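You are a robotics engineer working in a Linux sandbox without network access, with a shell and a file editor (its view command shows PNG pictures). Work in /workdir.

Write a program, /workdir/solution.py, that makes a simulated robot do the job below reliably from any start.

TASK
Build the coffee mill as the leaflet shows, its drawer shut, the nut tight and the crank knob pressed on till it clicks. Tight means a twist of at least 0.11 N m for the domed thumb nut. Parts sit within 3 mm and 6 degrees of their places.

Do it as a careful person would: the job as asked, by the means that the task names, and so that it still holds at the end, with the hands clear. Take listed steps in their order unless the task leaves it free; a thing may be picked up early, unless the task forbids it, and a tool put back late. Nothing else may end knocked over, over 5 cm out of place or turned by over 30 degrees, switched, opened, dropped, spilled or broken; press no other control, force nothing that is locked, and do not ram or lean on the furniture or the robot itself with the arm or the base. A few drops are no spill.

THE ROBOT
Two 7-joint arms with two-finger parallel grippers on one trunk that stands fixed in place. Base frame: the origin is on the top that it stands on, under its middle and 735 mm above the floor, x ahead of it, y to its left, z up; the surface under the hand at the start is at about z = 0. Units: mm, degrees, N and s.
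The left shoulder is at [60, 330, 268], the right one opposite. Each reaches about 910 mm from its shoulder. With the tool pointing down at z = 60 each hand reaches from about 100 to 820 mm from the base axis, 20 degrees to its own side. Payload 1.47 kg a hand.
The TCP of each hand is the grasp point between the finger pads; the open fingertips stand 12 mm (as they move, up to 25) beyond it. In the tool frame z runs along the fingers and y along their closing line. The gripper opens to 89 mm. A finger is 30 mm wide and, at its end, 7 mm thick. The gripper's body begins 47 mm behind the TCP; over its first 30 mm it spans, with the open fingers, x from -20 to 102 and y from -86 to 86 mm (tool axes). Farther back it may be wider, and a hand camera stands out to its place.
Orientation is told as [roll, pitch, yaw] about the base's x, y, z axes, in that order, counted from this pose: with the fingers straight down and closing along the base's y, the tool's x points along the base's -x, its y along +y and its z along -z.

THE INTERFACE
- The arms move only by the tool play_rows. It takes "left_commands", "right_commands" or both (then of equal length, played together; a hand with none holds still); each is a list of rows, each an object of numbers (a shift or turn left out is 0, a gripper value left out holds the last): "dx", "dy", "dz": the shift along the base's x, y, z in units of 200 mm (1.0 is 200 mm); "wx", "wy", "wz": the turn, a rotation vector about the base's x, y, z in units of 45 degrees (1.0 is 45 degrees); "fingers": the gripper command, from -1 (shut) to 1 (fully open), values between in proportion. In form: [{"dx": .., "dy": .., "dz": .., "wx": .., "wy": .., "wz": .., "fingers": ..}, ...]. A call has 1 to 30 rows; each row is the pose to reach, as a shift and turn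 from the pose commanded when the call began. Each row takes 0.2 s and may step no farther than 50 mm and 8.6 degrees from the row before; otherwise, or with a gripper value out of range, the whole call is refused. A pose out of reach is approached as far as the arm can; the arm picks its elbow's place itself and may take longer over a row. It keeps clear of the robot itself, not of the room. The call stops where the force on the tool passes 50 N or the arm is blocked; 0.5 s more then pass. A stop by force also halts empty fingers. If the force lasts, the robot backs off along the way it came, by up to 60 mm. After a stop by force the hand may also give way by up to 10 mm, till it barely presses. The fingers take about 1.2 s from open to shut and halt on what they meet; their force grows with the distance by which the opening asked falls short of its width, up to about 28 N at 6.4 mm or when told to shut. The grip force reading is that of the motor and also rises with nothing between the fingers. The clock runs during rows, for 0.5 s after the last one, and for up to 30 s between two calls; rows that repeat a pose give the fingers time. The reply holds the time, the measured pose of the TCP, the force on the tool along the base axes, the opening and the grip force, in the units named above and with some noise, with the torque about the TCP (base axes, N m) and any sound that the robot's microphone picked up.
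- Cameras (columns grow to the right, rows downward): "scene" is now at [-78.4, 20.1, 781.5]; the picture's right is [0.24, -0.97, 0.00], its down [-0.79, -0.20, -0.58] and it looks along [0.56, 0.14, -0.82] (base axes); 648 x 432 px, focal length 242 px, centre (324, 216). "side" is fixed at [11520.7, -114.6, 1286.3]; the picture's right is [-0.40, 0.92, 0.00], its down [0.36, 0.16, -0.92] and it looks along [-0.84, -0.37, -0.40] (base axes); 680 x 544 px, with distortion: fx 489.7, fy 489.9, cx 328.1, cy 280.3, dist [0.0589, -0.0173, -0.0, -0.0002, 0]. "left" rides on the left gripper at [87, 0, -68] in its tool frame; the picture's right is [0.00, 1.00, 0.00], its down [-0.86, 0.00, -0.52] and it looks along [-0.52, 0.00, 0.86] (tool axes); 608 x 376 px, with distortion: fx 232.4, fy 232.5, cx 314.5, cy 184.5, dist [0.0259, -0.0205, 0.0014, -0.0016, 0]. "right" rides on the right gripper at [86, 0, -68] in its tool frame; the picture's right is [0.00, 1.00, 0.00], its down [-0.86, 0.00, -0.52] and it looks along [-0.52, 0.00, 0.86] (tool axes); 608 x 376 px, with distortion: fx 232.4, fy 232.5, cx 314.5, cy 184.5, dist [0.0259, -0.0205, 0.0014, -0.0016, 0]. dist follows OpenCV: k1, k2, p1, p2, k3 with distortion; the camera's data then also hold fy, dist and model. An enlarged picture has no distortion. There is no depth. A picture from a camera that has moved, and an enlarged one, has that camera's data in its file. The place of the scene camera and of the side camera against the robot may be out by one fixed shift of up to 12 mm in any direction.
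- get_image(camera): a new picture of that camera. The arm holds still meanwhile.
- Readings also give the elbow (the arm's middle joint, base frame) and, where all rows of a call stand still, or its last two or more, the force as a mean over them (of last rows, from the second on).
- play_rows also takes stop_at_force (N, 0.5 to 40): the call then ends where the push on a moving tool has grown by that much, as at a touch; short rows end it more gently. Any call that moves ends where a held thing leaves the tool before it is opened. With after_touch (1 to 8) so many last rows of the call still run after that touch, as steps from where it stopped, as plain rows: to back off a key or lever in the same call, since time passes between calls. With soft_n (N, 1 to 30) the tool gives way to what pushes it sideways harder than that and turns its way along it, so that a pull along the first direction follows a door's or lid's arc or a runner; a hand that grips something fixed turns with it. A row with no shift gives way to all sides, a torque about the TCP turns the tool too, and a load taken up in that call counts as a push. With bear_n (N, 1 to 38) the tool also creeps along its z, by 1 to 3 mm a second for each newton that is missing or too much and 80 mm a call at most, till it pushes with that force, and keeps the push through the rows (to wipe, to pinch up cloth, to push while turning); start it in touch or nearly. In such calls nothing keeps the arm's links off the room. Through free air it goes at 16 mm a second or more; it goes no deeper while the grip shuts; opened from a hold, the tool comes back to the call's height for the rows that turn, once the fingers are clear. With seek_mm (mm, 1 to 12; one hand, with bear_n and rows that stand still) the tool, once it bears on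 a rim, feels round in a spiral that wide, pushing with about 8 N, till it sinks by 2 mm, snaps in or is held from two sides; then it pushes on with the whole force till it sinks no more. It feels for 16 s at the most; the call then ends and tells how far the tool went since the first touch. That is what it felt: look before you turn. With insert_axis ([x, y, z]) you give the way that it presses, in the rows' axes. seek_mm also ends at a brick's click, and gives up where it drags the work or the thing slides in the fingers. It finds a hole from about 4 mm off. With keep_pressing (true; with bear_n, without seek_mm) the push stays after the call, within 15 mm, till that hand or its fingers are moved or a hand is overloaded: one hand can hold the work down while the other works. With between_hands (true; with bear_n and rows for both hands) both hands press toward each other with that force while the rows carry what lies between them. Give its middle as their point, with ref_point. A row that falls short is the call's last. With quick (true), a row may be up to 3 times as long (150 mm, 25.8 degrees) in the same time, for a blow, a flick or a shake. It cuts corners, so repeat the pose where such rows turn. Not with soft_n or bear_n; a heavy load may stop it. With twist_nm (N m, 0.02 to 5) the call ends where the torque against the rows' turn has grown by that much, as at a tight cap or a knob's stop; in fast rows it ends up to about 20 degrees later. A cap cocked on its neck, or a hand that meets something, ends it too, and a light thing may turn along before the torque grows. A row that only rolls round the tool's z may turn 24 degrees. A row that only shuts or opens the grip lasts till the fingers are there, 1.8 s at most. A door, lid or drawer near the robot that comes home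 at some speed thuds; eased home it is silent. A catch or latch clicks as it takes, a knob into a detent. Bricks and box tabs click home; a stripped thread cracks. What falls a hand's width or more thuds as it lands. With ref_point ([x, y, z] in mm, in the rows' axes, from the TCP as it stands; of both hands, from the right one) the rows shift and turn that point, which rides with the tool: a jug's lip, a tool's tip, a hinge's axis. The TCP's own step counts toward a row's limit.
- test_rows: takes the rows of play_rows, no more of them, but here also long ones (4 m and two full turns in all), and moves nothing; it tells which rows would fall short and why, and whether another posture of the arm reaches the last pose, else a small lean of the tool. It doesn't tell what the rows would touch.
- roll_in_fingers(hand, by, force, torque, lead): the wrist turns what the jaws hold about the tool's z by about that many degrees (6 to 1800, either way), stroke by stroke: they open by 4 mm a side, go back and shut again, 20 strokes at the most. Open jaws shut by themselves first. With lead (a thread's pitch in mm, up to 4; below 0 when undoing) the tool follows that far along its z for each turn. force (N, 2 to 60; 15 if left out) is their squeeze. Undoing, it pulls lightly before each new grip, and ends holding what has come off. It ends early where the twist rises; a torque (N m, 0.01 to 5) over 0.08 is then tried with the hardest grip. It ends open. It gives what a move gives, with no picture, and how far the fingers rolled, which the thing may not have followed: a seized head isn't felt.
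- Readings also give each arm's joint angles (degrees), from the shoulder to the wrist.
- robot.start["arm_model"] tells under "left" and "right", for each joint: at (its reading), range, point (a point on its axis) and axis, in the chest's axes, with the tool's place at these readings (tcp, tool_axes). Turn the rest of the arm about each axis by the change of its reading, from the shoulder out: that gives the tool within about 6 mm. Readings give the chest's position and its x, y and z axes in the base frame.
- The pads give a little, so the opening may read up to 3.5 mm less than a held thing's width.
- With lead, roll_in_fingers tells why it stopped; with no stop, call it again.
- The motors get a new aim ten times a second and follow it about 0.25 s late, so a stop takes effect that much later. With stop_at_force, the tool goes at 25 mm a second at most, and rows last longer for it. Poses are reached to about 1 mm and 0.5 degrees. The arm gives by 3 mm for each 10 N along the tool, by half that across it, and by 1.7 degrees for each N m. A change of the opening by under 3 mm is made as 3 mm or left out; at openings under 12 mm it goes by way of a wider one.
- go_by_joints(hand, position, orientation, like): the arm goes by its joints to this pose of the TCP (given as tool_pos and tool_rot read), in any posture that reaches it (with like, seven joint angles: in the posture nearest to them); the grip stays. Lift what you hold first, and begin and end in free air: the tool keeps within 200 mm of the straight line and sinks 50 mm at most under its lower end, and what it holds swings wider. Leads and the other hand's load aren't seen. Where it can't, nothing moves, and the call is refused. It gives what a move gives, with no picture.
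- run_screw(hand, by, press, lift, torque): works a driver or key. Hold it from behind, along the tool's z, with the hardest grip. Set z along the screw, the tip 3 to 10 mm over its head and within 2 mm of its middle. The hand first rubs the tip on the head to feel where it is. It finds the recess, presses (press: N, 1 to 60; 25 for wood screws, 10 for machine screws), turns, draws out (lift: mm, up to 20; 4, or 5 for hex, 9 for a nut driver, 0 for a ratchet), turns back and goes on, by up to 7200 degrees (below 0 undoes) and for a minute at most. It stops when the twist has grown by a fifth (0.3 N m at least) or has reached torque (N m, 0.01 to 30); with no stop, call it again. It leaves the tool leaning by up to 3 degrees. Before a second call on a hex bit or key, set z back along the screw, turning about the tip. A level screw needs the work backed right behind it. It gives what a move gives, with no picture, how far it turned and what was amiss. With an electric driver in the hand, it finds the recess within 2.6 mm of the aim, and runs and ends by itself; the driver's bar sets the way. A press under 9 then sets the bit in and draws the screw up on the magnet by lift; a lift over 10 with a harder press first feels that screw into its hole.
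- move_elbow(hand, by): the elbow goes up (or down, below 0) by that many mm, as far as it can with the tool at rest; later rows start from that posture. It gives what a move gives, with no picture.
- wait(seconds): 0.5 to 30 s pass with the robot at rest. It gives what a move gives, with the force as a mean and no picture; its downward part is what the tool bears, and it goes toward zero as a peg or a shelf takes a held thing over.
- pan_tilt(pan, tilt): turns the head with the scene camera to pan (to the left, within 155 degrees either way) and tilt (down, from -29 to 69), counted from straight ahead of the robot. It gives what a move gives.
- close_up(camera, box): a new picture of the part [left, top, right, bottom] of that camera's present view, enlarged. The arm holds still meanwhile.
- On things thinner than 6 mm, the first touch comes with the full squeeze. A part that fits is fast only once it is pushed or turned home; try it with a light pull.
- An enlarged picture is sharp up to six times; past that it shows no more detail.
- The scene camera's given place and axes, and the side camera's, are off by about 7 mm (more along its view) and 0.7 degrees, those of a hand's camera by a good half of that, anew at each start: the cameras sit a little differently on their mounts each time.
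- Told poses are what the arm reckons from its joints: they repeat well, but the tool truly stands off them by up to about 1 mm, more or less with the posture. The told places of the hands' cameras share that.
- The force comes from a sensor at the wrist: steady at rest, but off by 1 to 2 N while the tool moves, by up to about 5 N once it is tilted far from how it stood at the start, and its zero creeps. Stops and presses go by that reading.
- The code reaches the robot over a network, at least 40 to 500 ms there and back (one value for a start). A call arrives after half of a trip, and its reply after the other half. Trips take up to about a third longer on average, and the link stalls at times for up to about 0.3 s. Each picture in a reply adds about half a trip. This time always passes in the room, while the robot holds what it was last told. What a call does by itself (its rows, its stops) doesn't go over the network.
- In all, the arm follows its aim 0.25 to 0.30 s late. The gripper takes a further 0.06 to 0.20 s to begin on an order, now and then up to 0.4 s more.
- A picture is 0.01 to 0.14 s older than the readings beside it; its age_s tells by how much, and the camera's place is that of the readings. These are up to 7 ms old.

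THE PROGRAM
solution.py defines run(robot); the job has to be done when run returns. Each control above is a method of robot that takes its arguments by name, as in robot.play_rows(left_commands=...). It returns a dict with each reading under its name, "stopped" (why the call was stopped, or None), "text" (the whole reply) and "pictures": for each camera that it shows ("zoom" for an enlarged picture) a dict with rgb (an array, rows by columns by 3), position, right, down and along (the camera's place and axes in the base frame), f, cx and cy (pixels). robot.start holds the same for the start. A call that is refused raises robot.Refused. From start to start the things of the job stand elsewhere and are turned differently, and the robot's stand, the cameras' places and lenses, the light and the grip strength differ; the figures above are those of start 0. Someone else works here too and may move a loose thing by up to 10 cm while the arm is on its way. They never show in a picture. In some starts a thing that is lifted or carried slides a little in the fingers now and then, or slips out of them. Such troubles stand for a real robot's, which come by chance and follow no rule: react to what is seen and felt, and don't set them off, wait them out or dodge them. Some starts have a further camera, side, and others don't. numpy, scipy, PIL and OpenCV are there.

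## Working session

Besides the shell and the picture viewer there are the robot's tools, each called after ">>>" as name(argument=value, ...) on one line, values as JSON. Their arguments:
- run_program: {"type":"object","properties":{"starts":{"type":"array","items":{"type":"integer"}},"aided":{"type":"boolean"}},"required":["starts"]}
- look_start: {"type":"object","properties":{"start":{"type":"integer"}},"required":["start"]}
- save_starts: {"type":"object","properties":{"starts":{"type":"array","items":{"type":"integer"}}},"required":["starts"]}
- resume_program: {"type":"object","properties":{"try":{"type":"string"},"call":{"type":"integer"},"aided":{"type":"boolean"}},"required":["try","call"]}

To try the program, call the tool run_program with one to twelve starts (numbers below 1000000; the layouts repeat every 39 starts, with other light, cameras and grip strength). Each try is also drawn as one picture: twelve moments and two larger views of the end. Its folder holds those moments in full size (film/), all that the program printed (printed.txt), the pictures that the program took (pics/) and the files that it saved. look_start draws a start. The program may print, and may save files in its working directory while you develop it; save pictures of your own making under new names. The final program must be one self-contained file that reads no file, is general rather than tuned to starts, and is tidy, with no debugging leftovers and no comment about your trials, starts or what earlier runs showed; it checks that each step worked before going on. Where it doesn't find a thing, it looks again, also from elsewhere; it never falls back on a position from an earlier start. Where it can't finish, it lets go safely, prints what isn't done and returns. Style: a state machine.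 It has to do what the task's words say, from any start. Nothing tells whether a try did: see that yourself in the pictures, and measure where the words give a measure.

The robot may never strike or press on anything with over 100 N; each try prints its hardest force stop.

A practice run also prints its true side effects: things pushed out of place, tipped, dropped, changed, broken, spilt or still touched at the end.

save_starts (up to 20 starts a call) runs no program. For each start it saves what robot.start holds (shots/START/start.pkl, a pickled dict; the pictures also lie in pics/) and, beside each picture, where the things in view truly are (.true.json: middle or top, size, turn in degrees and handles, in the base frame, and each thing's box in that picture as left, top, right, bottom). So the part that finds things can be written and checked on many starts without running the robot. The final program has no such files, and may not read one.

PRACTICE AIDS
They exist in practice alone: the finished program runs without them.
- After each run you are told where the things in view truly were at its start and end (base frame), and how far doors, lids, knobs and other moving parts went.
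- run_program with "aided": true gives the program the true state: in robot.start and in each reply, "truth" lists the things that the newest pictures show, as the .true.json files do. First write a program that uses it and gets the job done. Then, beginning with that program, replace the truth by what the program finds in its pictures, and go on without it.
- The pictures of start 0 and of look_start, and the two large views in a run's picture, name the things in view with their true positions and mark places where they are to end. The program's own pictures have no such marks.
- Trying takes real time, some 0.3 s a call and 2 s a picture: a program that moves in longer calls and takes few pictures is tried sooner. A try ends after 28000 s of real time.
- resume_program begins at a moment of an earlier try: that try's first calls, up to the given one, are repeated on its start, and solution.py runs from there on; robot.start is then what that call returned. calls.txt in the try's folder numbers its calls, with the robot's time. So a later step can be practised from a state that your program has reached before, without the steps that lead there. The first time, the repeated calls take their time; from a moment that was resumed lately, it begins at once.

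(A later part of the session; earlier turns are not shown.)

```bash
cd /workdir; ls -la . src dev; wc -l src/*.py; cat src/a_base.py src/b_arm.py
```

```text
.:
total 48
drwxr-xr-x 10 agent agent 4096 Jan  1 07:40 .
drwxr-xr-x 22 root  root  4096 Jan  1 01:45 ..
drwx------  3 agent agent 4096 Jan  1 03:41 .config
drwxr-xr-x  2 agent agent 4096 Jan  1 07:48 data
drwxr-xr-x  3 agent agent 4096 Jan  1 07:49 dev
drwxr-xr-x  2 agent agent 4096 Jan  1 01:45 pics
drwxr-xr-x 44 agent agent 4096 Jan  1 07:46 runs
drwxr-xr-x 42 agent agent 4096 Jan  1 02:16 shots
-rw-r--r--  1 agent agent   45 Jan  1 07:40 solution.py
drwxr-xr-x  2 agent agent 4096 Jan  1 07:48 src
drwxr-xr-x  3 agent agent 4096 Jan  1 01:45 start0
-rw-r--r--  1 agent agent  217 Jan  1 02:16 tools_truth.py

dev:
total 124
drwxr-xr-x  3 agent agent 4096 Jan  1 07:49 .
drwxr-xr-x 10 agent agent 4096 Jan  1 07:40 ..
drwxr-xr-x  2 agent agent 4096 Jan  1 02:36 __pycache__
-rw-r--r--  1 agent agent 2256 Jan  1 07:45 collect.py
-rw-r--r--  1 agent agent 2887 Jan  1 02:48 e014.py
-rw-r--r--  1 agent agent 2478 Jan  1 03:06 e018.py
-rw-r--r--  1 agent agent  903 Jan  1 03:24 e020.py
-rw-r--r--  1 agent agent  872 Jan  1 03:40 e021.py
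-rw-r--r--  1 agent agent 1770 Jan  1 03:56 e022.py
-rw-r--r--  1 agent agent 2213 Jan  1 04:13 e023.py
-rw-r--r--  1 agent agent 2521 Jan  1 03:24 exp.py
-rw-r--r--  1 agent agent 1534 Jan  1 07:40 fake.py
-rw-r--r--  1 agent agent 6362 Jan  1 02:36 lib.py
-rw-r--r--  1 agent agent  754 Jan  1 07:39 load.py
-rw-r--r--  1 agent agent  903 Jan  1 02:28 meas1.py
-rw-r--r--  1 agent agent 1370 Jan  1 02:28 meas2.py
-rw-r--r--  1 agent agent 4512 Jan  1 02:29 meas3.py
-rw-r--r--  1 agent agent  920 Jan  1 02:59 meas4.py
-rw-r--r--  1 agent agent  758 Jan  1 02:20 mont.py
-rw-r--r--  1 agent agent  118 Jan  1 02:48 p.sh
-rw-r--r--  1 agent agent 1216 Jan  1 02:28 par.pkl
-rw-r--r--  1 agent agent 3109 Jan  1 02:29 par2.pkl
-rw-r--r--  1 agent agent  955 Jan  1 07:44 show.py
-rw-r--r--  1 agent agent  700 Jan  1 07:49 t1.py
-rw-r--r--  1 agent agent  601 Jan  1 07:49 t2.py
-rw-r--r--  1 agent agent  360 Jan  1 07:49 t3.py
-rw-r--r--  1 agent agent 6073 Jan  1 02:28 vis0.py
-rw-r--r--  1 agent agent  866 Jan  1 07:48 vt.py

src:
total 52
drwxr-xr-x  2 agent agent 4096 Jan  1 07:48 .
drwxr-xr-x 10 agent agent 4096 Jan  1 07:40 ..
-rw-r--r--  1 agent agent 2374 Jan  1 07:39 a_base.py
-rw-r--r--  1 agent agent 7571 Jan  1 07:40 b_arm.py
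-rw-r--r--  1 agent agent 6278 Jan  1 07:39 c_shapes.py
-rw-r--r--  1 agent agent 4906 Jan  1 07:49 d_kit.py
-rw-r--r--  1 agent agent 7251 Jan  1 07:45 e_plan.py
-rw-r--r--  1 agent agent 6679 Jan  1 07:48 f_vision.py
   90 src/a_base.py
  156 src/b_arm.py
  114 src/c_shapes.py
  100 src/d_kit.py
  133 src/e_plan.py
  123 src/f_vision.py
  716 total
"""Builds the coffee mill of the leaflet with one arm, its hand camera and the head camera."""
import itertools
from dataclasses import dataclass, field

import cv2
import numpy as np
from scipy import ndimage, sparse
from scipy.spatial.transform import Rotation

# ---------------------------------------------------------------- poses (4 x 4, mm and degrees)

X, Y, Z = np.eye(3)
TOOL_DOWN = np.diag([-1.0, 1.0, -1.0, 1.0])


class Trouble(Exception):
    """A step did not work; the state machine looks again and decides what to do."""


class Slipped(Trouble):
    """The held part has left the fingers."""


def frame(at=(0, 0, 0), turn=(0, 0, 0)):
    pose = np.eye(4)
    pose[:3, :3] = Rotation.from_rotvec(np.array(turn, float), degrees=True).as_matrix()
    pose[:3, 3] = at
    return pose


def spun(turn):
    return frame(turn=turn)


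def placed(pose, at):
    pose = pose.copy()
    pose[:3, 3] = at
    return pose


def shifted(pose, by):
    return placed(pose, pose[:3, 3] + by)


def inverse(pose):
    return np.linalg.inv(pose)


def carry(pose, points):
    return np.asarray(points, float) @ np.swapaxes(pose[..., :3, :3], -1, -2) + (
        pose[:3, 3] if pose.ndim == 2 else pose[:, None, :3, 3])


def turn_between(start, end):
    return Rotation.from_matrix(end[..., :3, :3] @ np.swapaxes(start[..., :3, :3], -1, -2)).as_rotvec(degrees=True)


def blend(start, end, share):
    turned = spun(share * turn_between(start, end)) @ start
    return placed(turned, start[:3, 3] + share * (end[:3, 3] - start[:3, 3]))


def norm(vectors):
    return np.linalg.norm(vectors, axis=-1)


def unit(vectors):
    return vectors / (norm(vectors)[..., None] + 1e-12)


def heading(vector):
    return np.degrees(np.arctan2(vector[..., 1], vector[..., 0]))


def wrapped(angle, period=360):
    return (angle + period / 2) % period - period / 2


def lean(pose):
    return np.degrees(np.arccos(np.clip(pose[2, 2], -1, 1)))


def pointing_down(yaw, tilt=0.0, roll=0.0):
    """Tool axes. A positive tilt lowers the hand camera, a roll lowers one finger."""
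    return spun(yaw * Z) @ spun(-tilt * Y) @ spun(roll * X) @ TOOL_DOWN


def line(start, end, step=45.0, turn_step=8.0):
    count = int(max(norm(end[:3, 3] - start[:3, 3]) / step, norm(turn_between(start, end)) / turn_step)) + 1
    return [blend(start, end, (i + 1) / count) for i in range(count)]


# ---------------------------------------------------------------- the arm

FULL_GAP = 89.0
CAMERA_IN_TOOL = np.array([[0, -0.8565, -0.5162, 86.7], [1, 0, 0, 0], [0, -0.5162, 0.8565, -68], [0, 0, 0, 1]])


def finger_reach(gap):
    """How far the fingertips stand beyond the TCP at this opening."""
    return np.sqrt(55 ** 2 - (gap / 2 - 9) ** 2) - 30.04


class Chain:
    """Kinematics of one arm, for many postures at once."""

    def __init__(self, model, chest):
        self.zero = np.array(model['at'])
        self.limits = np.array(model['range']).T
        self.points = np.array(model['point']) + chest
        self.axes = unit(np.array(model['axis']))
        self.tool = frame(np.array(model['tcp']) + chest, Rotation.from_matrix(
            np.array(model['tool_axes']).T).as_rotvec(degrees=True))
        self.shoulder = self.points[0]

    def forward(self, joints):
        """Tool poses, and a point on and the direction of each joint's axis."""
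        moved = np.tile(np.eye(4), (len(joints), 1, 1))
        points, axes = [], []
        for point, axis, angle in zip(self.points, self.axes, np.radians(joints - self.zero).T):
            points.append(moved[:, :3, :3] @ point + moved[:, :3, 3])
            axes.append(moved[:, :3, :3] @ axis)
            cross = np.cross(np.eye(3), axis)
            link = np.tile(np.eye(4), (len(joints), 1, 1))
            link[:, :3, :3] += np.sin(angle)[:, None, None] * cross + (1 - np.cos(angle))[:, None, None] * (cross @ cross)
            link[:, :3, 3] = point - link[:, :3, :3] @ point
            moved = moved @ link
        return moved @ self.tool, np.stack(points, 1), np.stack(axes, 1)

    def solve(self, targets, joints, rounds=30):
        """Joint angles near the given ones, with the elbow's swing kept, and whether they reach the targets."""
        joints = np.array(joints, float)
        for _ in range(rounds):
            tools, points, axes = self.forward(joints)
            miss = np.hstack([targets[:, :3, 3] - tools[:, :3, 3], 3.5 * turn_between(tools, targets)])
            if np.abs(miss).max() < 0.05:
                break
            rates = np.concatenate([np.cross(axes, tools[:, None, :3, 3] - points), 200 * axes], 2)
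            rates[:, 2] = 0
            pull = np.linalg.solve(np.swapaxes(rates, 1, 2) @ rates + 30 * np.eye(6), miss[..., None])
            change = np.degrees(rates @ pull)[..., 0]
            joints += change * np.minimum(1, 25 / (np.abs(change).max(1, keepdims=True) + 1e-9))
            joints[:, :6] = np.clip(joints[:, :6], *self.limits[:, :6])
        return joints, np.abs(miss).max(1) < 0.5

    def upright(self, targets):
        """The postures with the elbow up and the wrist unflipped."""
        joints = np.tile([0.0, 10, 0, 100, 0, 70, 0], (len(targets), 1))
        wrist = targets[:, :3, 3] - 247 * targets[:, :3, 2] - self.shoulder
        joints[:, 0] = heading(wrist) * self.axes[0, 2]
        tools, _, axes = self.forward(joints)
        joints[:, 6] = (turn_between(tools, targets) * axes[:, 6]).sum(1)
        joints, reached = self.solve(targets, joints)
        joints[:, 6] = wrapped(joints[:, 6])
        return joints, reached

    def slack(self, joints):
        """Degrees left to the nearest joint limit or to a stretched elbow or wrist."""
        to_limit = np.minimum(joints - self.limits[0], self.limits[1] - joints).min(1)
        return np.minimum(to_limit, np.minimum(joints[:, 3] - 22, joints[:, 5] - 10))


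class Arm:
    """One arm, moved by absolute poses. `goal` follows the pose that was last commanded."""

    def __init__(self, robot, side):
        self.robot, self.side = robot, side
        self.chain = Chain(robot.start['arm_model'][side], np.array(robot.start['chest position']))
        self.read(robot.start)
        self.goal = self.pose

    def read(self, reply):
        angles = Rotation.from_euler('xyz', reply[self.side + '_tool_rot'], degrees=True)
        self.pose = frame(reply[self.side + '_tool_pos'], angles.as_rotvec(degrees=True)) @ TOOL_DOWN
        self.joints = np.array(reply[self.side + '_joint angles'])
        self.force = np.array(reply[self.side + '_force'])
        self.moment = np.array(reply[self.side + '_moment'])
        self.gap = reply[self.side + '_finger_gap']
        self.text = reply['text']

    def call(self, control, **arguments):
        try:
            reply = getattr(self.robot, control)(**arguments)
        except self.robot.Refused as refusal:
            raise Trouble(f'{control} was refused: {refusal}')
        self.read(reply)
        return reply['stopped'] or ''

    def give_up_goal(self, reason):
        self.goal = self.pose
        raise (Slipped if 'left the tool' in reason else Trouble)(reason)

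    def play(self, poses, gap=None, **options):
        """Runs through the poses; tells whether a touch or a twist ended that early."""
        for first in range(0, len(poses), 30):
            batch, rows = poses[first:first + 30], []
            for pose in batch:
                values = np.r_[(pose[:3, 3] - self.goal[:3, 3]) / 200, turn_between(self.goal, pose) / 45]
                rows.append(dict(zip(('dx', 'dy', 'dz', 'wx', 'wy', 'wz'), values.tolist())))
                if gap is not None:
                    rows[-1]['fingers'] = float(np.clip(2 * gap / FULL_GAP - 1, -1, 1))
            stopped = self.call('play_rows', **{self.side + '_commands': rows}, **options)
            if 'as much as was asked' in stopped:
                way = [pose for ends in zip([self.goal] + batch, batch) for pose in line(*ends, 0.2, 0.2)]
                self.goal = min(way, key=self.distance_to)
                return True
            if stopped:
                self.give_up_goal(stopped)
            yielding = 'soft_n' in options or 'bear_n' in options
            self.goal = self.pose if yielding else batch[-1]
            if 'out of reach' in self.text and self.distance_to(self.goal) > 3:
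                self.give_up_goal('a pose was out of reach')
        return False

    def distance_to(self, pose):
        return norm(pose[:3, 3] - self.pose[:3, 3]) + norm(turn_between(self.pose, pose))

    def move(self, *targets, step=45.0, **options):
        return self.play([pose for ends in zip((self.goal,) + targets, targets) for pose in line(*ends, step)], **options)

    def feel(self, target, force, step=4.0):
        """Goes toward the target; tells whether something was touched on the way."""
        return self.move(target, step=step, stop_at_force=force)

    def settle(self, target, swing=1.6):
        """Arrives with a fading shake, which frees the joints from their friction."""
        way = target[:3, 3] - self.chain.shoulder
        across = unit(np.cross(Z, way))
        shake = swing * (across + np.cross(across, Z) + 0.6 * Z)
        poses = [shifted(target, share * shake) for share in (1, -0.8, 0.55, -0.3, 0)]
        self.play(line(self.goal, poses[0]) + poses[1:])

    def grip(self, gap):
        self.play([self.goal], gap)

    def rest_force(self):
        self.call('wait', seconds=0.5)
        return self.force

    def swing(self, target, joints):
        angles = Rotation.from_matrix((target @ TOOL_DOWN)[:3, :3]).as_euler('xyz', degrees=True)
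        stopped = self.call('go_by_joints', hand=self.side, position=target[:3, 3].tolist(),
                            orientation=angles.tolist(), like=joints.tolist())
        if stopped or self.distance_to(target) > 5:
            self.give_up_goal(stopped or 'a pose was out of reach')
        self.goal = target
```

```bash
cd /workdir; cat src/c_shapes.py src/d_kit.py
```

```text
# ---------------------------------------------------------------- shapes

def box_distance(points, half):
    beyond = np.abs(points) - half
    return norm(np.maximum(beyond, 0)) + np.minimum(beyond.max(-1), 0)


class Block:
    faces = np.array([[0, 2, 3, 1], [4, 5, 7, 6], [0, 1, 5, 4], [2, 6, 7, 3], [0, 4, 6, 2], [1, 3, 7, 5]])

    def __init__(self, xs, ys, zs, pose=np.eye(4)):
        self.pose = pose @ frame(np.mean([xs, ys, zs], 1))
        self.half = np.ptp([xs, ys, zs], axis=1) / 2
        self.corners = carry(self.pose, self.half * np.array(list(itertools.product((-1, 1), repeat=3)))[:, ::-1])

    def distance(self, points):
        return box_distance(carry(inverse(self.pose), points), self.half)


class Turned:
    """A body of revolution about z; its profile of (radius, height) runs counterclockwise."""

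    def __init__(self, profile, pose=np.eye(4), sides=32):
        self.pose, self.profile = pose, np.array(profile, float)
        angles = np.arange(sides) * 2 * np.pi / sides
        self.corners = carry(pose, [(max(r, 1e-3) * np.cos(a), max(r, 1e-3) * np.sin(a), z) for r, z in profile for a in angles])
        grid = np.arange(len(self.corners)).reshape(-1, sides)
        faces = np.stack([grid, np.roll(grid, -1, 1), np.roll(grid, (-1, -1), (0, 1)), np.roll(grid, -1, 0)], -1)
        self.faces = (faces if profile[0][0] else faces[:-1]).reshape(-1, 4)

    def distance(self, points):
        local = carry(inverse(self.pose), points)
        offset = np.c_[norm(local[:, :2]) + 1e-6, local[:, 2] + 1e-6][:, None] - self.profile
        run = np.roll(self.profile, -1, 0) - self.profile
        share = np.clip((offset * run).sum(2) / (run * run).sum(1), 0, 1)
        level = offset[..., 1] / (run[:, 1] + 1e-12)
        crossings = ((level >= 0) & (level < 1) & (level * run[:, 0] > offset[..., 0])).sum(1)
        return norm(offset - share[..., None] * run).min(1) * np.where(crossings % 2, -1, 1)


class Shape:
    """A union of solids, with samples along its edges and over its skin."""

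    def __init__(self, *solids, spacing=2.0):
        self.solids = solids
        self.corners = np.vstack([solid.corners for solid in solids])
        firsts = np.cumsum([0] + [len(solid.corners) for solid in solids])
        faces = np.vstack([solid.faces + first for solid, first in zip(solids, firsts)])
        self.middle = (self.corners.max(0) + self.corners.min(0)) / 2
        self.half = self.corners.max(0) - self.middle
        self.radius = norm(self.corners - self.middle).max()
        self.triangles = self.corners[np.vstack([faces[:, :3], faces[:, [0, 2, 3]]])]
        quads = self.corners[faces]
        areas = np.cross(quads[:, 2] - quads[:, 0], quads[:, 3] - quads[:, 1]) / 2
        self.sample_edges(faces, unit(areas), spacing)
        chance = np.random.default_rng(0)
        chosen = quads[chance.choice(len(quads), 200, p=norm(areas) / norm(areas).sum())]
        u, v = chance.random((2, 200, 1))
        self.skin = (1 - v) * ((1 - u) * chosen[:, 0] + u * chosen[:, 1]) + v * ((1 - u) * chosen[:, 3] + u * chosen[:, 2])

    def sample_edges(self, faces, normals, spacing):
        owners, samples = {}, []
        for face, normal in zip(faces, normals):
            for ends in zip(face, np.roll(face, -1)):
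                owners.setdefault(tuple(sorted(ends)), []).append(normal)
        for (first, last), pair in owners.items():
            run = self.corners[last] - self.corners[first]
            count = int(np.ceil((norm(run) - 0.05) / spacing))
            samples += [(self.corners[first] + (i + 0.5) / count * run, run / count, *pair) for i in range(count)]
        points, runs, left, right = np.array(samples).transpose(1, 0, 2)
        in_corner = self.distance(points + 0.3 * (left + right)) < 0
        in_seam = np.minimum(self.distance(points + 0.3 * (left - right)), self.distance(points + 0.3 * (right - left))) < 0
        real = in_corner | ~in_seam | ((left * right).sum(1) > 0.1)
        self.points, self.runs, self.left, self.right = points[real], runs[real], left[real], right[real]

    def distance(self, points):
        return np.min([solid.distance(points) for solid in self.solids], 0)

    def hides(self, eye, points):
        """Which of the points lie behind the shape."""
        fans, rays = self.triangles - eye, points - eye
        sides = np.cross(np.roll(fans, -1, 1), np.roll(fans, -2, 1))
        volume = (fans[:, 0] * sides[:, 0]).sum(1)
        facing = volume < -1e-6
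        shares = (sides[facing] / volume[facing, None, None]) @ rays.T
        return ((shares.min(1) >= 0) & (shares.sum(1) > 1 + 0.5 / norm(rays))).any(0)

    def outline(self, eye):
        """The samples of the silhouette and of the sharp edges that this eye sees, and the edges' runs there."""
        left, right = (((eye - self.points) * normals).sum(1) > 0 for normals in (self.left, self.right))
        sharp = (self.left * self.right).sum(1) < 0.75
        shown = np.flatnonzero((left != right) | (sharp & left))
        shown = shown[~self.hides(eye, self.points[shown])]
        return self.points[shown], self.runs[shown]


def hand_balls(gap):
    """The gripper with its camera as balls (x, y, z, radius) in the tool frame."""
    side, tip = gap / 2, finger_reach(gap)
    half = [(x, side + 3.5, tip - back, 3.5) for x in (-11.5, -5.75, 0, 5.75, 11.5) for back in (3.5, 10, 18, 27, 35)]
    half += [(x, side + 7, tip - back, 6) for x in (-4, 4) for back in (16, 27, 38)]
    half += [(0, side + out, tip - back, 10) for out, back in ((9, 46), (23, 55), (39, 62))]
    half += [(x, y, -61, 14) for x in (-13, 0, 13) for y in (7, 29)] + [(0, 14, -92, 33), (-44, 12, -92, 24)]
    middle = [(0, 0, -125, 44), (0, 0, -165, 48), (45, 0, -101, 10), (62, 0, -91, 10), (92, 0, -76, 23)]
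    return np.vstack([half, np.array(half) * (1, -1, 1, 1), middle])


def finger_shape(gap):
    side, tip = gap / 2, finger_reach(gap)
    half = [Block((-15.5, 15.5), (side - 0.5, side + 7.5), (tip - 39, tip + 0.7), pose) for pose in (np.eye(4), spun(180 * Z))]
    half += [Block((-11, 11), (side + 1, side + 15), (tip - 55, tip - 10), pose) for pose in (np.eye(4), spun(180 * Z))]
    return Shape(*half, Block((-28, 28), (-side - 50, side + 50), (-110, tip - 52)), spacing=100)


# ---------------------------------------------------------------- the kit

BOARD_HALF = np.array([384.0, 274.0])
BOARD_HEIGHT = 9.0
CASE_ON_BOARD = frame((0, -44, 0))
EASEL_ON_BOARD = frame((0, 75, 0))
STAND_ON_BOARD = frame((-160, 0, 0))
CRANK_ARM = 78.1
SPINDLE_TIP = 187.0

CASE_TOP = Shape(Block((-60, 60), (-58, 58), (90, 98)), Turned([(20.7, 98), (20.72, 98), (20.72, 98.02), (20.7, 98.02)]))
FIXTURES = {
    'case': Shape(*CASE_TOP.solids, Block((-61.5, 61.5), (-53, 59.5), (0, 10)), Block((-54, 54), (-52, 52), (56, 90)),
                  Block((-54, -30.25), (-52, 52), (10, 56)), Block((30.25, 54), (-52, 52), (10, 56)),
                  Block((-30.25, 30.25), (44, 52), (10, 56))),
    'stand': Shape(Block((-20, 20), (-20, 20), (0, 18))),
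    'easel': Shape(Block((-212, 212), (0, 60), (0, 300), spun(-27 * X)), Block((-212, 212), (60, 195), (0, 200)), spacing=50),
}


@dataclass
class Hold:
    """Where the pads may meet a part: y of the pose is their closing line, z their usual way in."""
    pose: np.ndarray
    width: float
    depth: float
    cost: float = 0.0


def hold(at, width, depth, yaw=0.0, roll=0.0, cost=0.0):
    return Hold(placed(pointing_down(yaw, 0, roll), at), width, depth, cost)


@dataclass
class Part:
    """`seat` is its place in the case's frame; `tumbles` are the turns, from upright, in which it can lie."""
    shape: Shape
    tone: str
    seat: np.ndarray
    holds: list
    tumbles: list
    is_round: bool = True
    may_slide: float = 0.0


def over_x(*angles):
    return [angle * X for angle in angles]


def over_y(*angles):
    return [angle * Y for angle in angles]


PARTS = {
    'drawer': Part(
        Shape(Block((-29.4, -25.9), (0, 94), (0, 43)), Block((25.9, 29.4), (0, 94), (0, 43)),
              Block((-25.9, 25.9), (0, 3.5), (0, 43)), Block((-25.9, 25.9), (90.5, 94), (0, 43)),
              Block((-25.9, 25.9), (3.5, 90.5), (0, 3.5)), Block((-35.8, 35.8), (-6, 0), (0, 49.5)),
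              Turned([(0, 6), (4.2, 6), (4.2, 14), (8.8, 18), (8.8, 25.6), (0, 25.6)], frame((0, 0, 25), 90 * X), 16)),
        'wood', frame((0, -52, 10)),
        [hold((0, y, 34), 59, 8, yaw, cost=cost) for yaw in (90, 270) for y, cost in ((25, 0), (47, 3), (72, 5))],
        over_y(0, 90, -90, 180), is_round=False),
    'spindle': Part(
        Shape(Turned([(0, -16), (4, -16), (4, 0), (11, 0), (11, 3), (5, 3), (5, 91), (0, 91)], sides=24),
              Block((-3.2, 3.2), (-3.2, 3.2), (91, 99)), Turned([(0, 99), (3, 99), (3, 108), (2, 109), (0, 109)], sides=16)),
        'steel', frame((0, 0, 78)), [hold((0, 0, 80), 10, 11), hold((0, 0, 55), 10, 5, cost=1)], over_y(0, 94.4)),
    'cone': Part(
        Shape(Turned([(5.5, 0), (13.5, 0), (9, 25), (5.5, 25)])),
        'dark', frame((0, 0, 81)), [hold((0, 0, 18), 21.5, 3)], over_y(0, 100.2, 180), may_slide=30),
    'ring burr': Part(
        Shape(Turned([(15.5, 0), (20, 0), (20, 29.4), (19.4, 30), (14.2, 30)])),
        'dark', frame((0, 0, 78)), [hold((0, 0, 25), 40, 4), hold((0, 0, 15), 40, 6, cost=1)], over_y(0, 90, 180), may_slide=30),
    'hopper': Part(
        Shape(Turned([(20.8, 0), (25, 0), (25, 11), (34.4, 18.3), (44.5, 33.5), (45.8, 44), (42.7, 44), (41.3, 34.5),
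                      (32, 20.5), (20.8, 12)], sides=48)),
        'brass', frame((0, 0, 98)),
        [hold((0, 42.5, 39), 5.5, 4, yaw, roll) for yaw, roll in ((0, -6), (180, 6))], over_y(0, 180)),
    'lid': Part(
        Shape(Turned([(5.6, 0), (41, 0), (41, 5.5), (46.4, 5.5), (46.4, 8.6), (13.1, 14.7), (13.1, 24), (5.6, 24)], sides=48)),
        'copper', frame((0, 0, 136.5)), [hold((0, 0, 20.5), 26.2, 4)], over_y(0, 180, 160)),
    'setting ring': Part(
        Shape(Turned([(5.6, 0), (17, 0), (17, 7.3), (16.1, 8.2), (5.6, 8.2)])),
        'brass', frame((0, 0, 160.5)), [hold((0, 0, 6), 34, 3.5)], over_y(0, 90)),
    'crank': Part(
        Shape(Block((-11, -3.7), (-11, 11), (0, 8)), Block((3.7, 11), (-11, 11), (0, 8)),
              Block((-3.7, 3.7), (-11, -3.7), (0, 8)), Block((-3.7, 3.7), (3.7, 11), (0, 8)), Block((11, 70), (-5.7, 5.7), (0, 8)),
              Turned([(0, 0), (10, 0), (10, 8), (3.5, 8), (3.5, 25), (0, 25)], frame((CRANK_ARM, 0, 0)), 24)),
        'brass', frame((0, 0, 169)),
        [hold((x, 0, 6), width, 3.5, yaw, cost=cost) for yaw in (0, 180) for x, width, cost in ((0, 22, 0), (36, 11.4, 4))],
        over_x(0, 90, -90), is_round=False),
    'nut': Part(
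        Shape(Turned([(0, 0), (11.2, 0), (11.2, 12), (9.5, 16), (5.3, 19), (0, 20)])),
        'steel', frame((0, 0, 177)), [hold((0, 0, 9), 22.4, 5)], over_y(0, 90, 180)),
    'knob': Part(
        Shape(Turned([(3.6, 0), (8.65, 0), (8.65, 5.6), (13.1, 19.5), (13.6, 26.2), (10.1, 35), (0.01, 35), (0.01, 18), (3.6, 18)])),
        'copper', frame((CRANK_ARM, 0, 177)), [hold((0, 0, 23), 27, 9)], over_y(77.4, 0, 180)),
}
SHAPES = {**FIXTURES, **{name: part.shape for name, part in PARTS.items()}}
```

```bash
cd /workdir; cat src/e_plan.py src/f_vision.py
```

```text
# ---------------------------------------------------------------- free ways

class Bench(dict):
    """The poses of the things that are known to stand on the table, by name."""
    floor = BOARD_HEIGHT

    def room(self, centres, radii, ignore=()):
        """The distance from each set of balls to the nearest thing."""
        radii = np.broadcast_to(radii, centres.shape[:-1])
        room = centres[..., 2] - self.floor - radii
        for name in self.keys() - set(ignore):
            shape, local = SHAPES[name], carry(inverse(self[name]), centres)
            near = box_distance(local - shape.middle, shape.half) - radii < np.minimum(room, 45)
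            room[near] = np.minimum(room[near], shape.distance(local[near]) - radii[near])
        return np.minimum(room.min(-1), 45)


def cheapest_way(cost, start, end):
    """The cells of the cheapest way across a grid, after the first; none if it is barred."""
    cell = np.arange(cost.size).reshape(cost.shape)
    pairs = ((cell[:-1], cell[1:], 1.0), (cell[:, :-1], cell[:, 1:], 0.8),
             (cell[:-1, :-1], cell[1:, 1:], 1.3), (cell[:-1, 1:], cell[1:, :-1], 1.3))
    first, second = (np.concatenate([pair[i].ravel() for pair in pairs]) for i in (0, 1))
    lengths = np.concatenate([np.full(pair[0].size, pair[2]) for pair in pairs])
    graph = sparse.csr_matrix((lengths * (cost.flat[first] + cost.flat[second]), (first, second)), (cost.size,) * 2)
    total, before = sparse.csgraph.dijkstra(graph, False, cell[end], return_predecessors=True)
    way = [cell[start]]
    while np.isfinite(total[way[-1]]) and way[-1] != cell[end]:
        way.append(before[way[-1]])
    return way[1:]


class Hand(Arm):
    """An arm that finds its way among the things. `load` names what it holds, at `load_pose` in the tool frame."""

    def __init__(self, robot, side, bench):
        super().__init__(robot, side)
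        self.bench, self.load, self.load_pose = bench, None, None

    def hand_room(self, poses, gap, ignore=()):
        balls = hand_balls(gap)
        return self.bench.room(carry(poses, balls[:, :3]), balls[:, 3], ignore)

    def arm_room(self, joints, reached):
        _, points, axes = self.chain.forward(joints)
        elbow, wrist, flange = points[:, 3], points[:, 4], points[:, 6]
        forearm = axes[:, 4] * ((elbow - wrist) * axes[:, 4]).sum(1, keepdims=True)
        centres = [wrist + share * forearm for share in np.linspace(0, 1, 8)] + [elbow, flange, flange + 60 * axes[:, 6]]
        room = self.bench.room(np.stack(centres, 1), 58.0)
        return np.where(reached & (self.chain.slack(joints) > 4), room, -np.inf)

    def room(self, poses, gap, ignore=()):
        """The clearance of hand and arm at each pose; minus infinity where it is out of reach."""
        room = self.hand_room(poses, gap, ignore)
        free = room > 0
        if free.any():
            room[free] = np.minimum(room[free], self.arm_room(*self.chain.upright(poses[free])))
        return room

    def toll(self, joints, reached=True):
        """What passing through each posture costs. A load is kept low, where a slip does least harm."""
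        poses = self.chain.forward(joints)[0]
        room = np.minimum(self.hand_room(poses, self.gap), self.arm_room(joints, reached))
        wanted, height = 40, 0
        if self.load:
            room = np.minimum(room, self.bench.room(carry(poses @ self.load_pose, SHAPES[self.load].skin), 3.0))
            wanted, height = 22, poses[:, 2, 3] / 40
        return np.where(room > 0, 1 + height + np.maximum(wanted - room, 0) ** 2 / 4, np.inf)

    def route(self, target):
        """The postures along a free way to the target, found among all heights over the direct swing."""
        (first, last), _ = self.chain.upright(np.array([self.goal, target]))
        fine = self.chain.forward(np.linspace(first, last, 21))[0]
        count = 20 * max(norm(np.diff(fine[:, :2, 3], axis=0)).max() / 28, norm(turn_between(fine[:-1], fine[1:])).max() / 7.5)
        swing = np.linspace(first, last, int(count) + 2)
        ends = self.goal[2, 3], target[2, 3]
        levels = np.union1d(np.arange(min(ends), max(*ends, 440) + 1, 20), ends)
        poses = np.repeat(self.chain.forward(swing)[0], len(levels), 0)
        poses[:, 2, 3] = np.tile(levels, len(swing))
        joints, reached = self.chain.solve(poses, np.repeat(swing, len(levels), 0))
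        toll = self.toll(joints, reached).reshape(len(swing), -1)
        start, end = (0, np.searchsorted(levels, ends[0])), (-1, np.searchsorted(levels, ends[1]))
        toll[start] = toll[end] = 1
        return joints[cheapest_way(toll, start, end)]

    def follow(self, way, target):
        """Goes along the way in as few joint moves as are no worse than it."""
        tolls = self.toll(way)
        while len(way):
            for count in range(len(way), 0, -1):
                short = self.toll(np.linspace(self.joints, way[count - 1], 2 * count + 1)[2:])
                if count == 1 or short.max() <= 1.3 * tolls[:count].max() + 2 and short.mean() <= 1.15 * tolls[:count].mean() + 1:
                    break
            pose = target if count == len(way) else self.chain.forward(way[count - 1:count])[0][0]
            if self.distance_to(pose) < 60:
                self.move(pose, step=25)
            else:
                self.swing(pose, way[count - 1])
            way, tolls = way[count:], tolls[count:]

    def travel(self, *choices):
        """Goes to the first of the poses to which there is a free way."""
        for target in choices:
            way = self.route(target)
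            if len(way):
                return self.follow(way, target)
        raise Trouble('no free way was found')

    def viewpoints(self, point, distance, direction, ignore=()):
        """Free tool poses from which the camera sees the point, best first: those that look along the direction."""
        turns = np.array([pointing_down(yaw, tilt) for yaw in range(0, 360, 15) for tilt in range(-50, 91, 10)])
        in_tool = CAMERA_IN_TOOL[:3, 3] + distance * np.array([-np.sin(0.3), 0, np.cos(0.3)])
        poses = turns.copy()
        poses[:, :3, 3] = point - turns[:, :3, :3] @ in_tool
        eyes = (poses @ CAMERA_IN_TOOL)[:, :3, 3]
        sight = eyes[:, None] + np.linspace(0, 1 - 30 / distance, 40)[:, None] * (point - eyes)[:, None]
        joints, _ = self.chain.upright(poses)
        cost = 60 * norm(unit(point - eyes) - unit(np.array(direction, float))) + np.abs(joints[:, 6]) / 12
        cost += 3 * np.maximum(12 - self.bench.room(sight, 0.0, ignore), 0) + np.maximum(20 - self.chain.slack(joints), 0)
        free = self.room(poses, self.gap) > 25
        return poses[free][np.argsort(cost[free])]

    def face(self, point, distance, direction, ignore=()):
        self.travel(*self.viewpoints(point, distance, direction, ignore)[:8])

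    def park(self):
        """Goes up and out to its own side, where it hides nothing."""
        outward = np.sign(self.chain.shoulder[1])
        pose = placed(pointing_down(180 + 20 * outward), self.chain.shoulder + (300, 110 * outward, 150))
        self.move(placed(self.goal, np.r_[self.goal[:2, 3], max(self.goal[2, 3], 400)]))
        self.swing(pose, self.chain.upright(pose[None])[0][0])


# ---------------------------------------------------------------- pictures

def sample(image, pixels):
    """The image's values at pixels of the shape (rows, columns, 2)."""
    return cv2.remap(image, pixels.astype(np.float32), None, cv2.INTER_LINEAR, borderMode=cv2.BORDER_REPLICATE)


def blurred(image, sigma):
    return cv2.GaussianBlur(image, (0, 0), sigma)


class Picture:
    """An undistorted picture. `mount` corrects the camera's told pose; `screens` are shapes that may hide things."""

    def __init__(self, data, mount=np.eye(4), screens=()):
        axes = Rotation.from_matrix(np.c_[data['right'], data['down'], data['along']])
        self.told, self.mount = frame(data['position'], axes.as_rotvec(degrees=True)), mount
        self.rgb, self.screens = data['rgb'].astype(np.float32), list(screens)
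        self.focal, self.centre = data['f'], np.array([data['cx'], data['cy']]) - 0.5
        self.shades = blurred(np.sqrt(self.rgb + 4), 0.8)

    @property
    def pose(self):
        return self.told @ self.mount

    def project(self, points):
        local = carry(inverse(self.pose), points)
        return self.focal * local[..., :2] / np.maximum(local[..., 2:], 1) + self.centre

    def contains(self, pixels, margin=4):
        return ((pixels > margin) & (pixels < np.array(self.rgb.shape[1::-1]) - margin)).all(-1)

    def scale(self, point):
        """Pixels to the millimetre at this point."""
        return self.focal / norm(point - self.pose[:3, 3])

    def shows(self, points, but=None):
        shown = self.contains(self.project(points))
        for shape, pose in self.screens:
            local, eye = carry(inverse(pose), points), carry(inverse(pose), self.pose[:3, 3])
            near = shown & (norm(np.cross(unit(local - eye), shape.middle - eye)) < shape.radius)
            if shape is not but and near.any():
                shown[near] = ~shape.hides(eye, local[near])
        return shown

    def outline(self, shape, pose):
        """Points of the outline that are in view, with their normals and the lengths that they stand for, in pixels."""
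        points, runs = shape.outline(carry(inverse(pose), self.pose[:3, 3]))
        points, runs = carry(pose, points), runs @ pose[:3, :3].T
        shown = self.shows(points, shape)
        points, runs = points[shown], runs[shown]
        runs = self.project(points + runs / 2) - self.project(points - runs / 2)
        return points, unit(runs) @ [[0, -1], [1, 0]], norm(runs)

    def contrast(self, points, normals, lengths, reach):
        """The strength of the edge across each normal, at whole pixels from -reach to reach."""
        steps, tangents = np.arange(-reach - 1, reach + 2), normals @ [[0, 1], [-1, 0]]
        lines = self.project(points)[:, None] + normals[:, None] * steps[:, None]
        along = (tangents * np.maximum(lengths, 4)[:, None])[:, None]
        shades = np.mean([sample(self.shades, lines + share * along) for share in (-0.5, -0.25, 0, 0.25, 0.5)], 0)
        return norm(shades[:, 2:] - shades[:, :-2])

    def edge_errors(self, shape, pose, reach):
        """How far the picture's edges lie off the outline, in pixels: the points, the errors, their weights and
        how they change with a shift of each point."""
        points, normals, lengths = self.outline(shape, pose)
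        if not len(points):
            return points, lengths, lengths, points
        reach = int(reach * self.scale(pose[:3, 3])) + 3
        strength = self.contrast(points, normals, lengths, reach)
        before, middle, after = strength[:, :-2], strength[:, 1:-1], strength[:, 2:]
        steps = np.arange(1 - reach, reach)
        peaks = np.where((middle > before) & (middle >= after), middle, 0)
        best = np.arange(len(points)), (np.minimum(peaks, 3) * np.exp(-(steps / reach) ** 2)).argmax(1)
        errors = steps[best[1]] + np.clip((before - after)[best] / (2 * (before - 2 * middle + after)[best] - 1e-9), -1, 1)
        weights = np.clip((peaks[best] - 0.25) / 1.2, 0, 1) * np.minimum(lengths / 8, 1)
        local = carry(inverse(self.pose), points)
        slopes = np.c_[normals, -(normals * local[:, :2]).sum(1) / local[:, 2]] * self.focal / local[:, 2:]
        return points, errors, weights, slopes @ self.pose[:3, :3].T


def pose_rates(pose, points, slopes):
    """How edge errors change with a shift and a turn (degrees) of the pose along and about its own axes."""
    return np.hstack([slopes @ pose[:3, :3], np.radians(np.cross(points - pose[:3, 3], slopes)) @ pose[:3, :3]])


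def robust_step(rates, errors, weights, spread, offset, width):
    """The change of the parameters that explains most errors, held to a prior that lies `offset` behind."""
    step, stiffness = np.zeros(len(spread)), 1 / np.square(spread)
    for _ in range(6):
        trust = weights / (1 + ((errors - rates @ step) / width) ** 2)
        step = np.linalg.solve(rates.T @ (rates * trust[:, None]) + np.diag(stiffness), rates.T @ (trust * errors) - stiffness * offset)
    return step


def fit(shape, pose, pictures, spread, about=None, reaches=(3, 2, 1.2, 0.7, 0.4)):
    """Moves the shape onto the pictures' edges. `spread` is how far it may be off, along and about the axes of `about`."""
    about = frame(carry(pose, shape.middle)) if about is None else about
    within, moved = inverse(about) @ pose, np.zeros(6)
    for reach in reaches:
        points, errors, weights, slopes = map(np.concatenate, zip(*(
            picture.edge_errors(shape, about @ within, reach) for picture in pictures)))
        width = 0.6 + 0.25 * reach * pictures[0].scale(about[:3, 3])
        step = robust_step(pose_rates(about, points, slopes), errors, weights, spread, moved, width)
        about, moved = about @ frame(step[:3], step[3:]), moved + step
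    return about @ within


def calibrate(shape, pose, pictures):
    """The pose of an upright shape and the correction of the camera's mount, from pictures taken all round it."""
    mount, moved = np.eye(4), np.zeros(12)
    spread = (20, 20, 0.3, 0.02, 0.02, 5) + (3, 3, 3, 0.5, 0.5, 0.5)
    for reach in (7, 6, 5, 4, 3, 2, 1.2, 0.7, 0.4, 0.4):
        found = []
        for picture in pictures:
            picture.mount = mount
            points, errors, weights, slopes = picture.edge_errors(shape, pose, reach)
            found.append((np.hstack([pose_rates(pose, points, slopes), -pose_rates(picture.pose, points, slopes)]), errors, weights))
        step = robust_step(*map(np.concatenate, zip(*found)), spread, moved, 0.6 + 0.5 * reach)
        pose, mount, moved = pose @ frame(step[:3], step[3:6]), mount @ frame(step[6:9], step[9:]), moved + step
    return pose, mount
```

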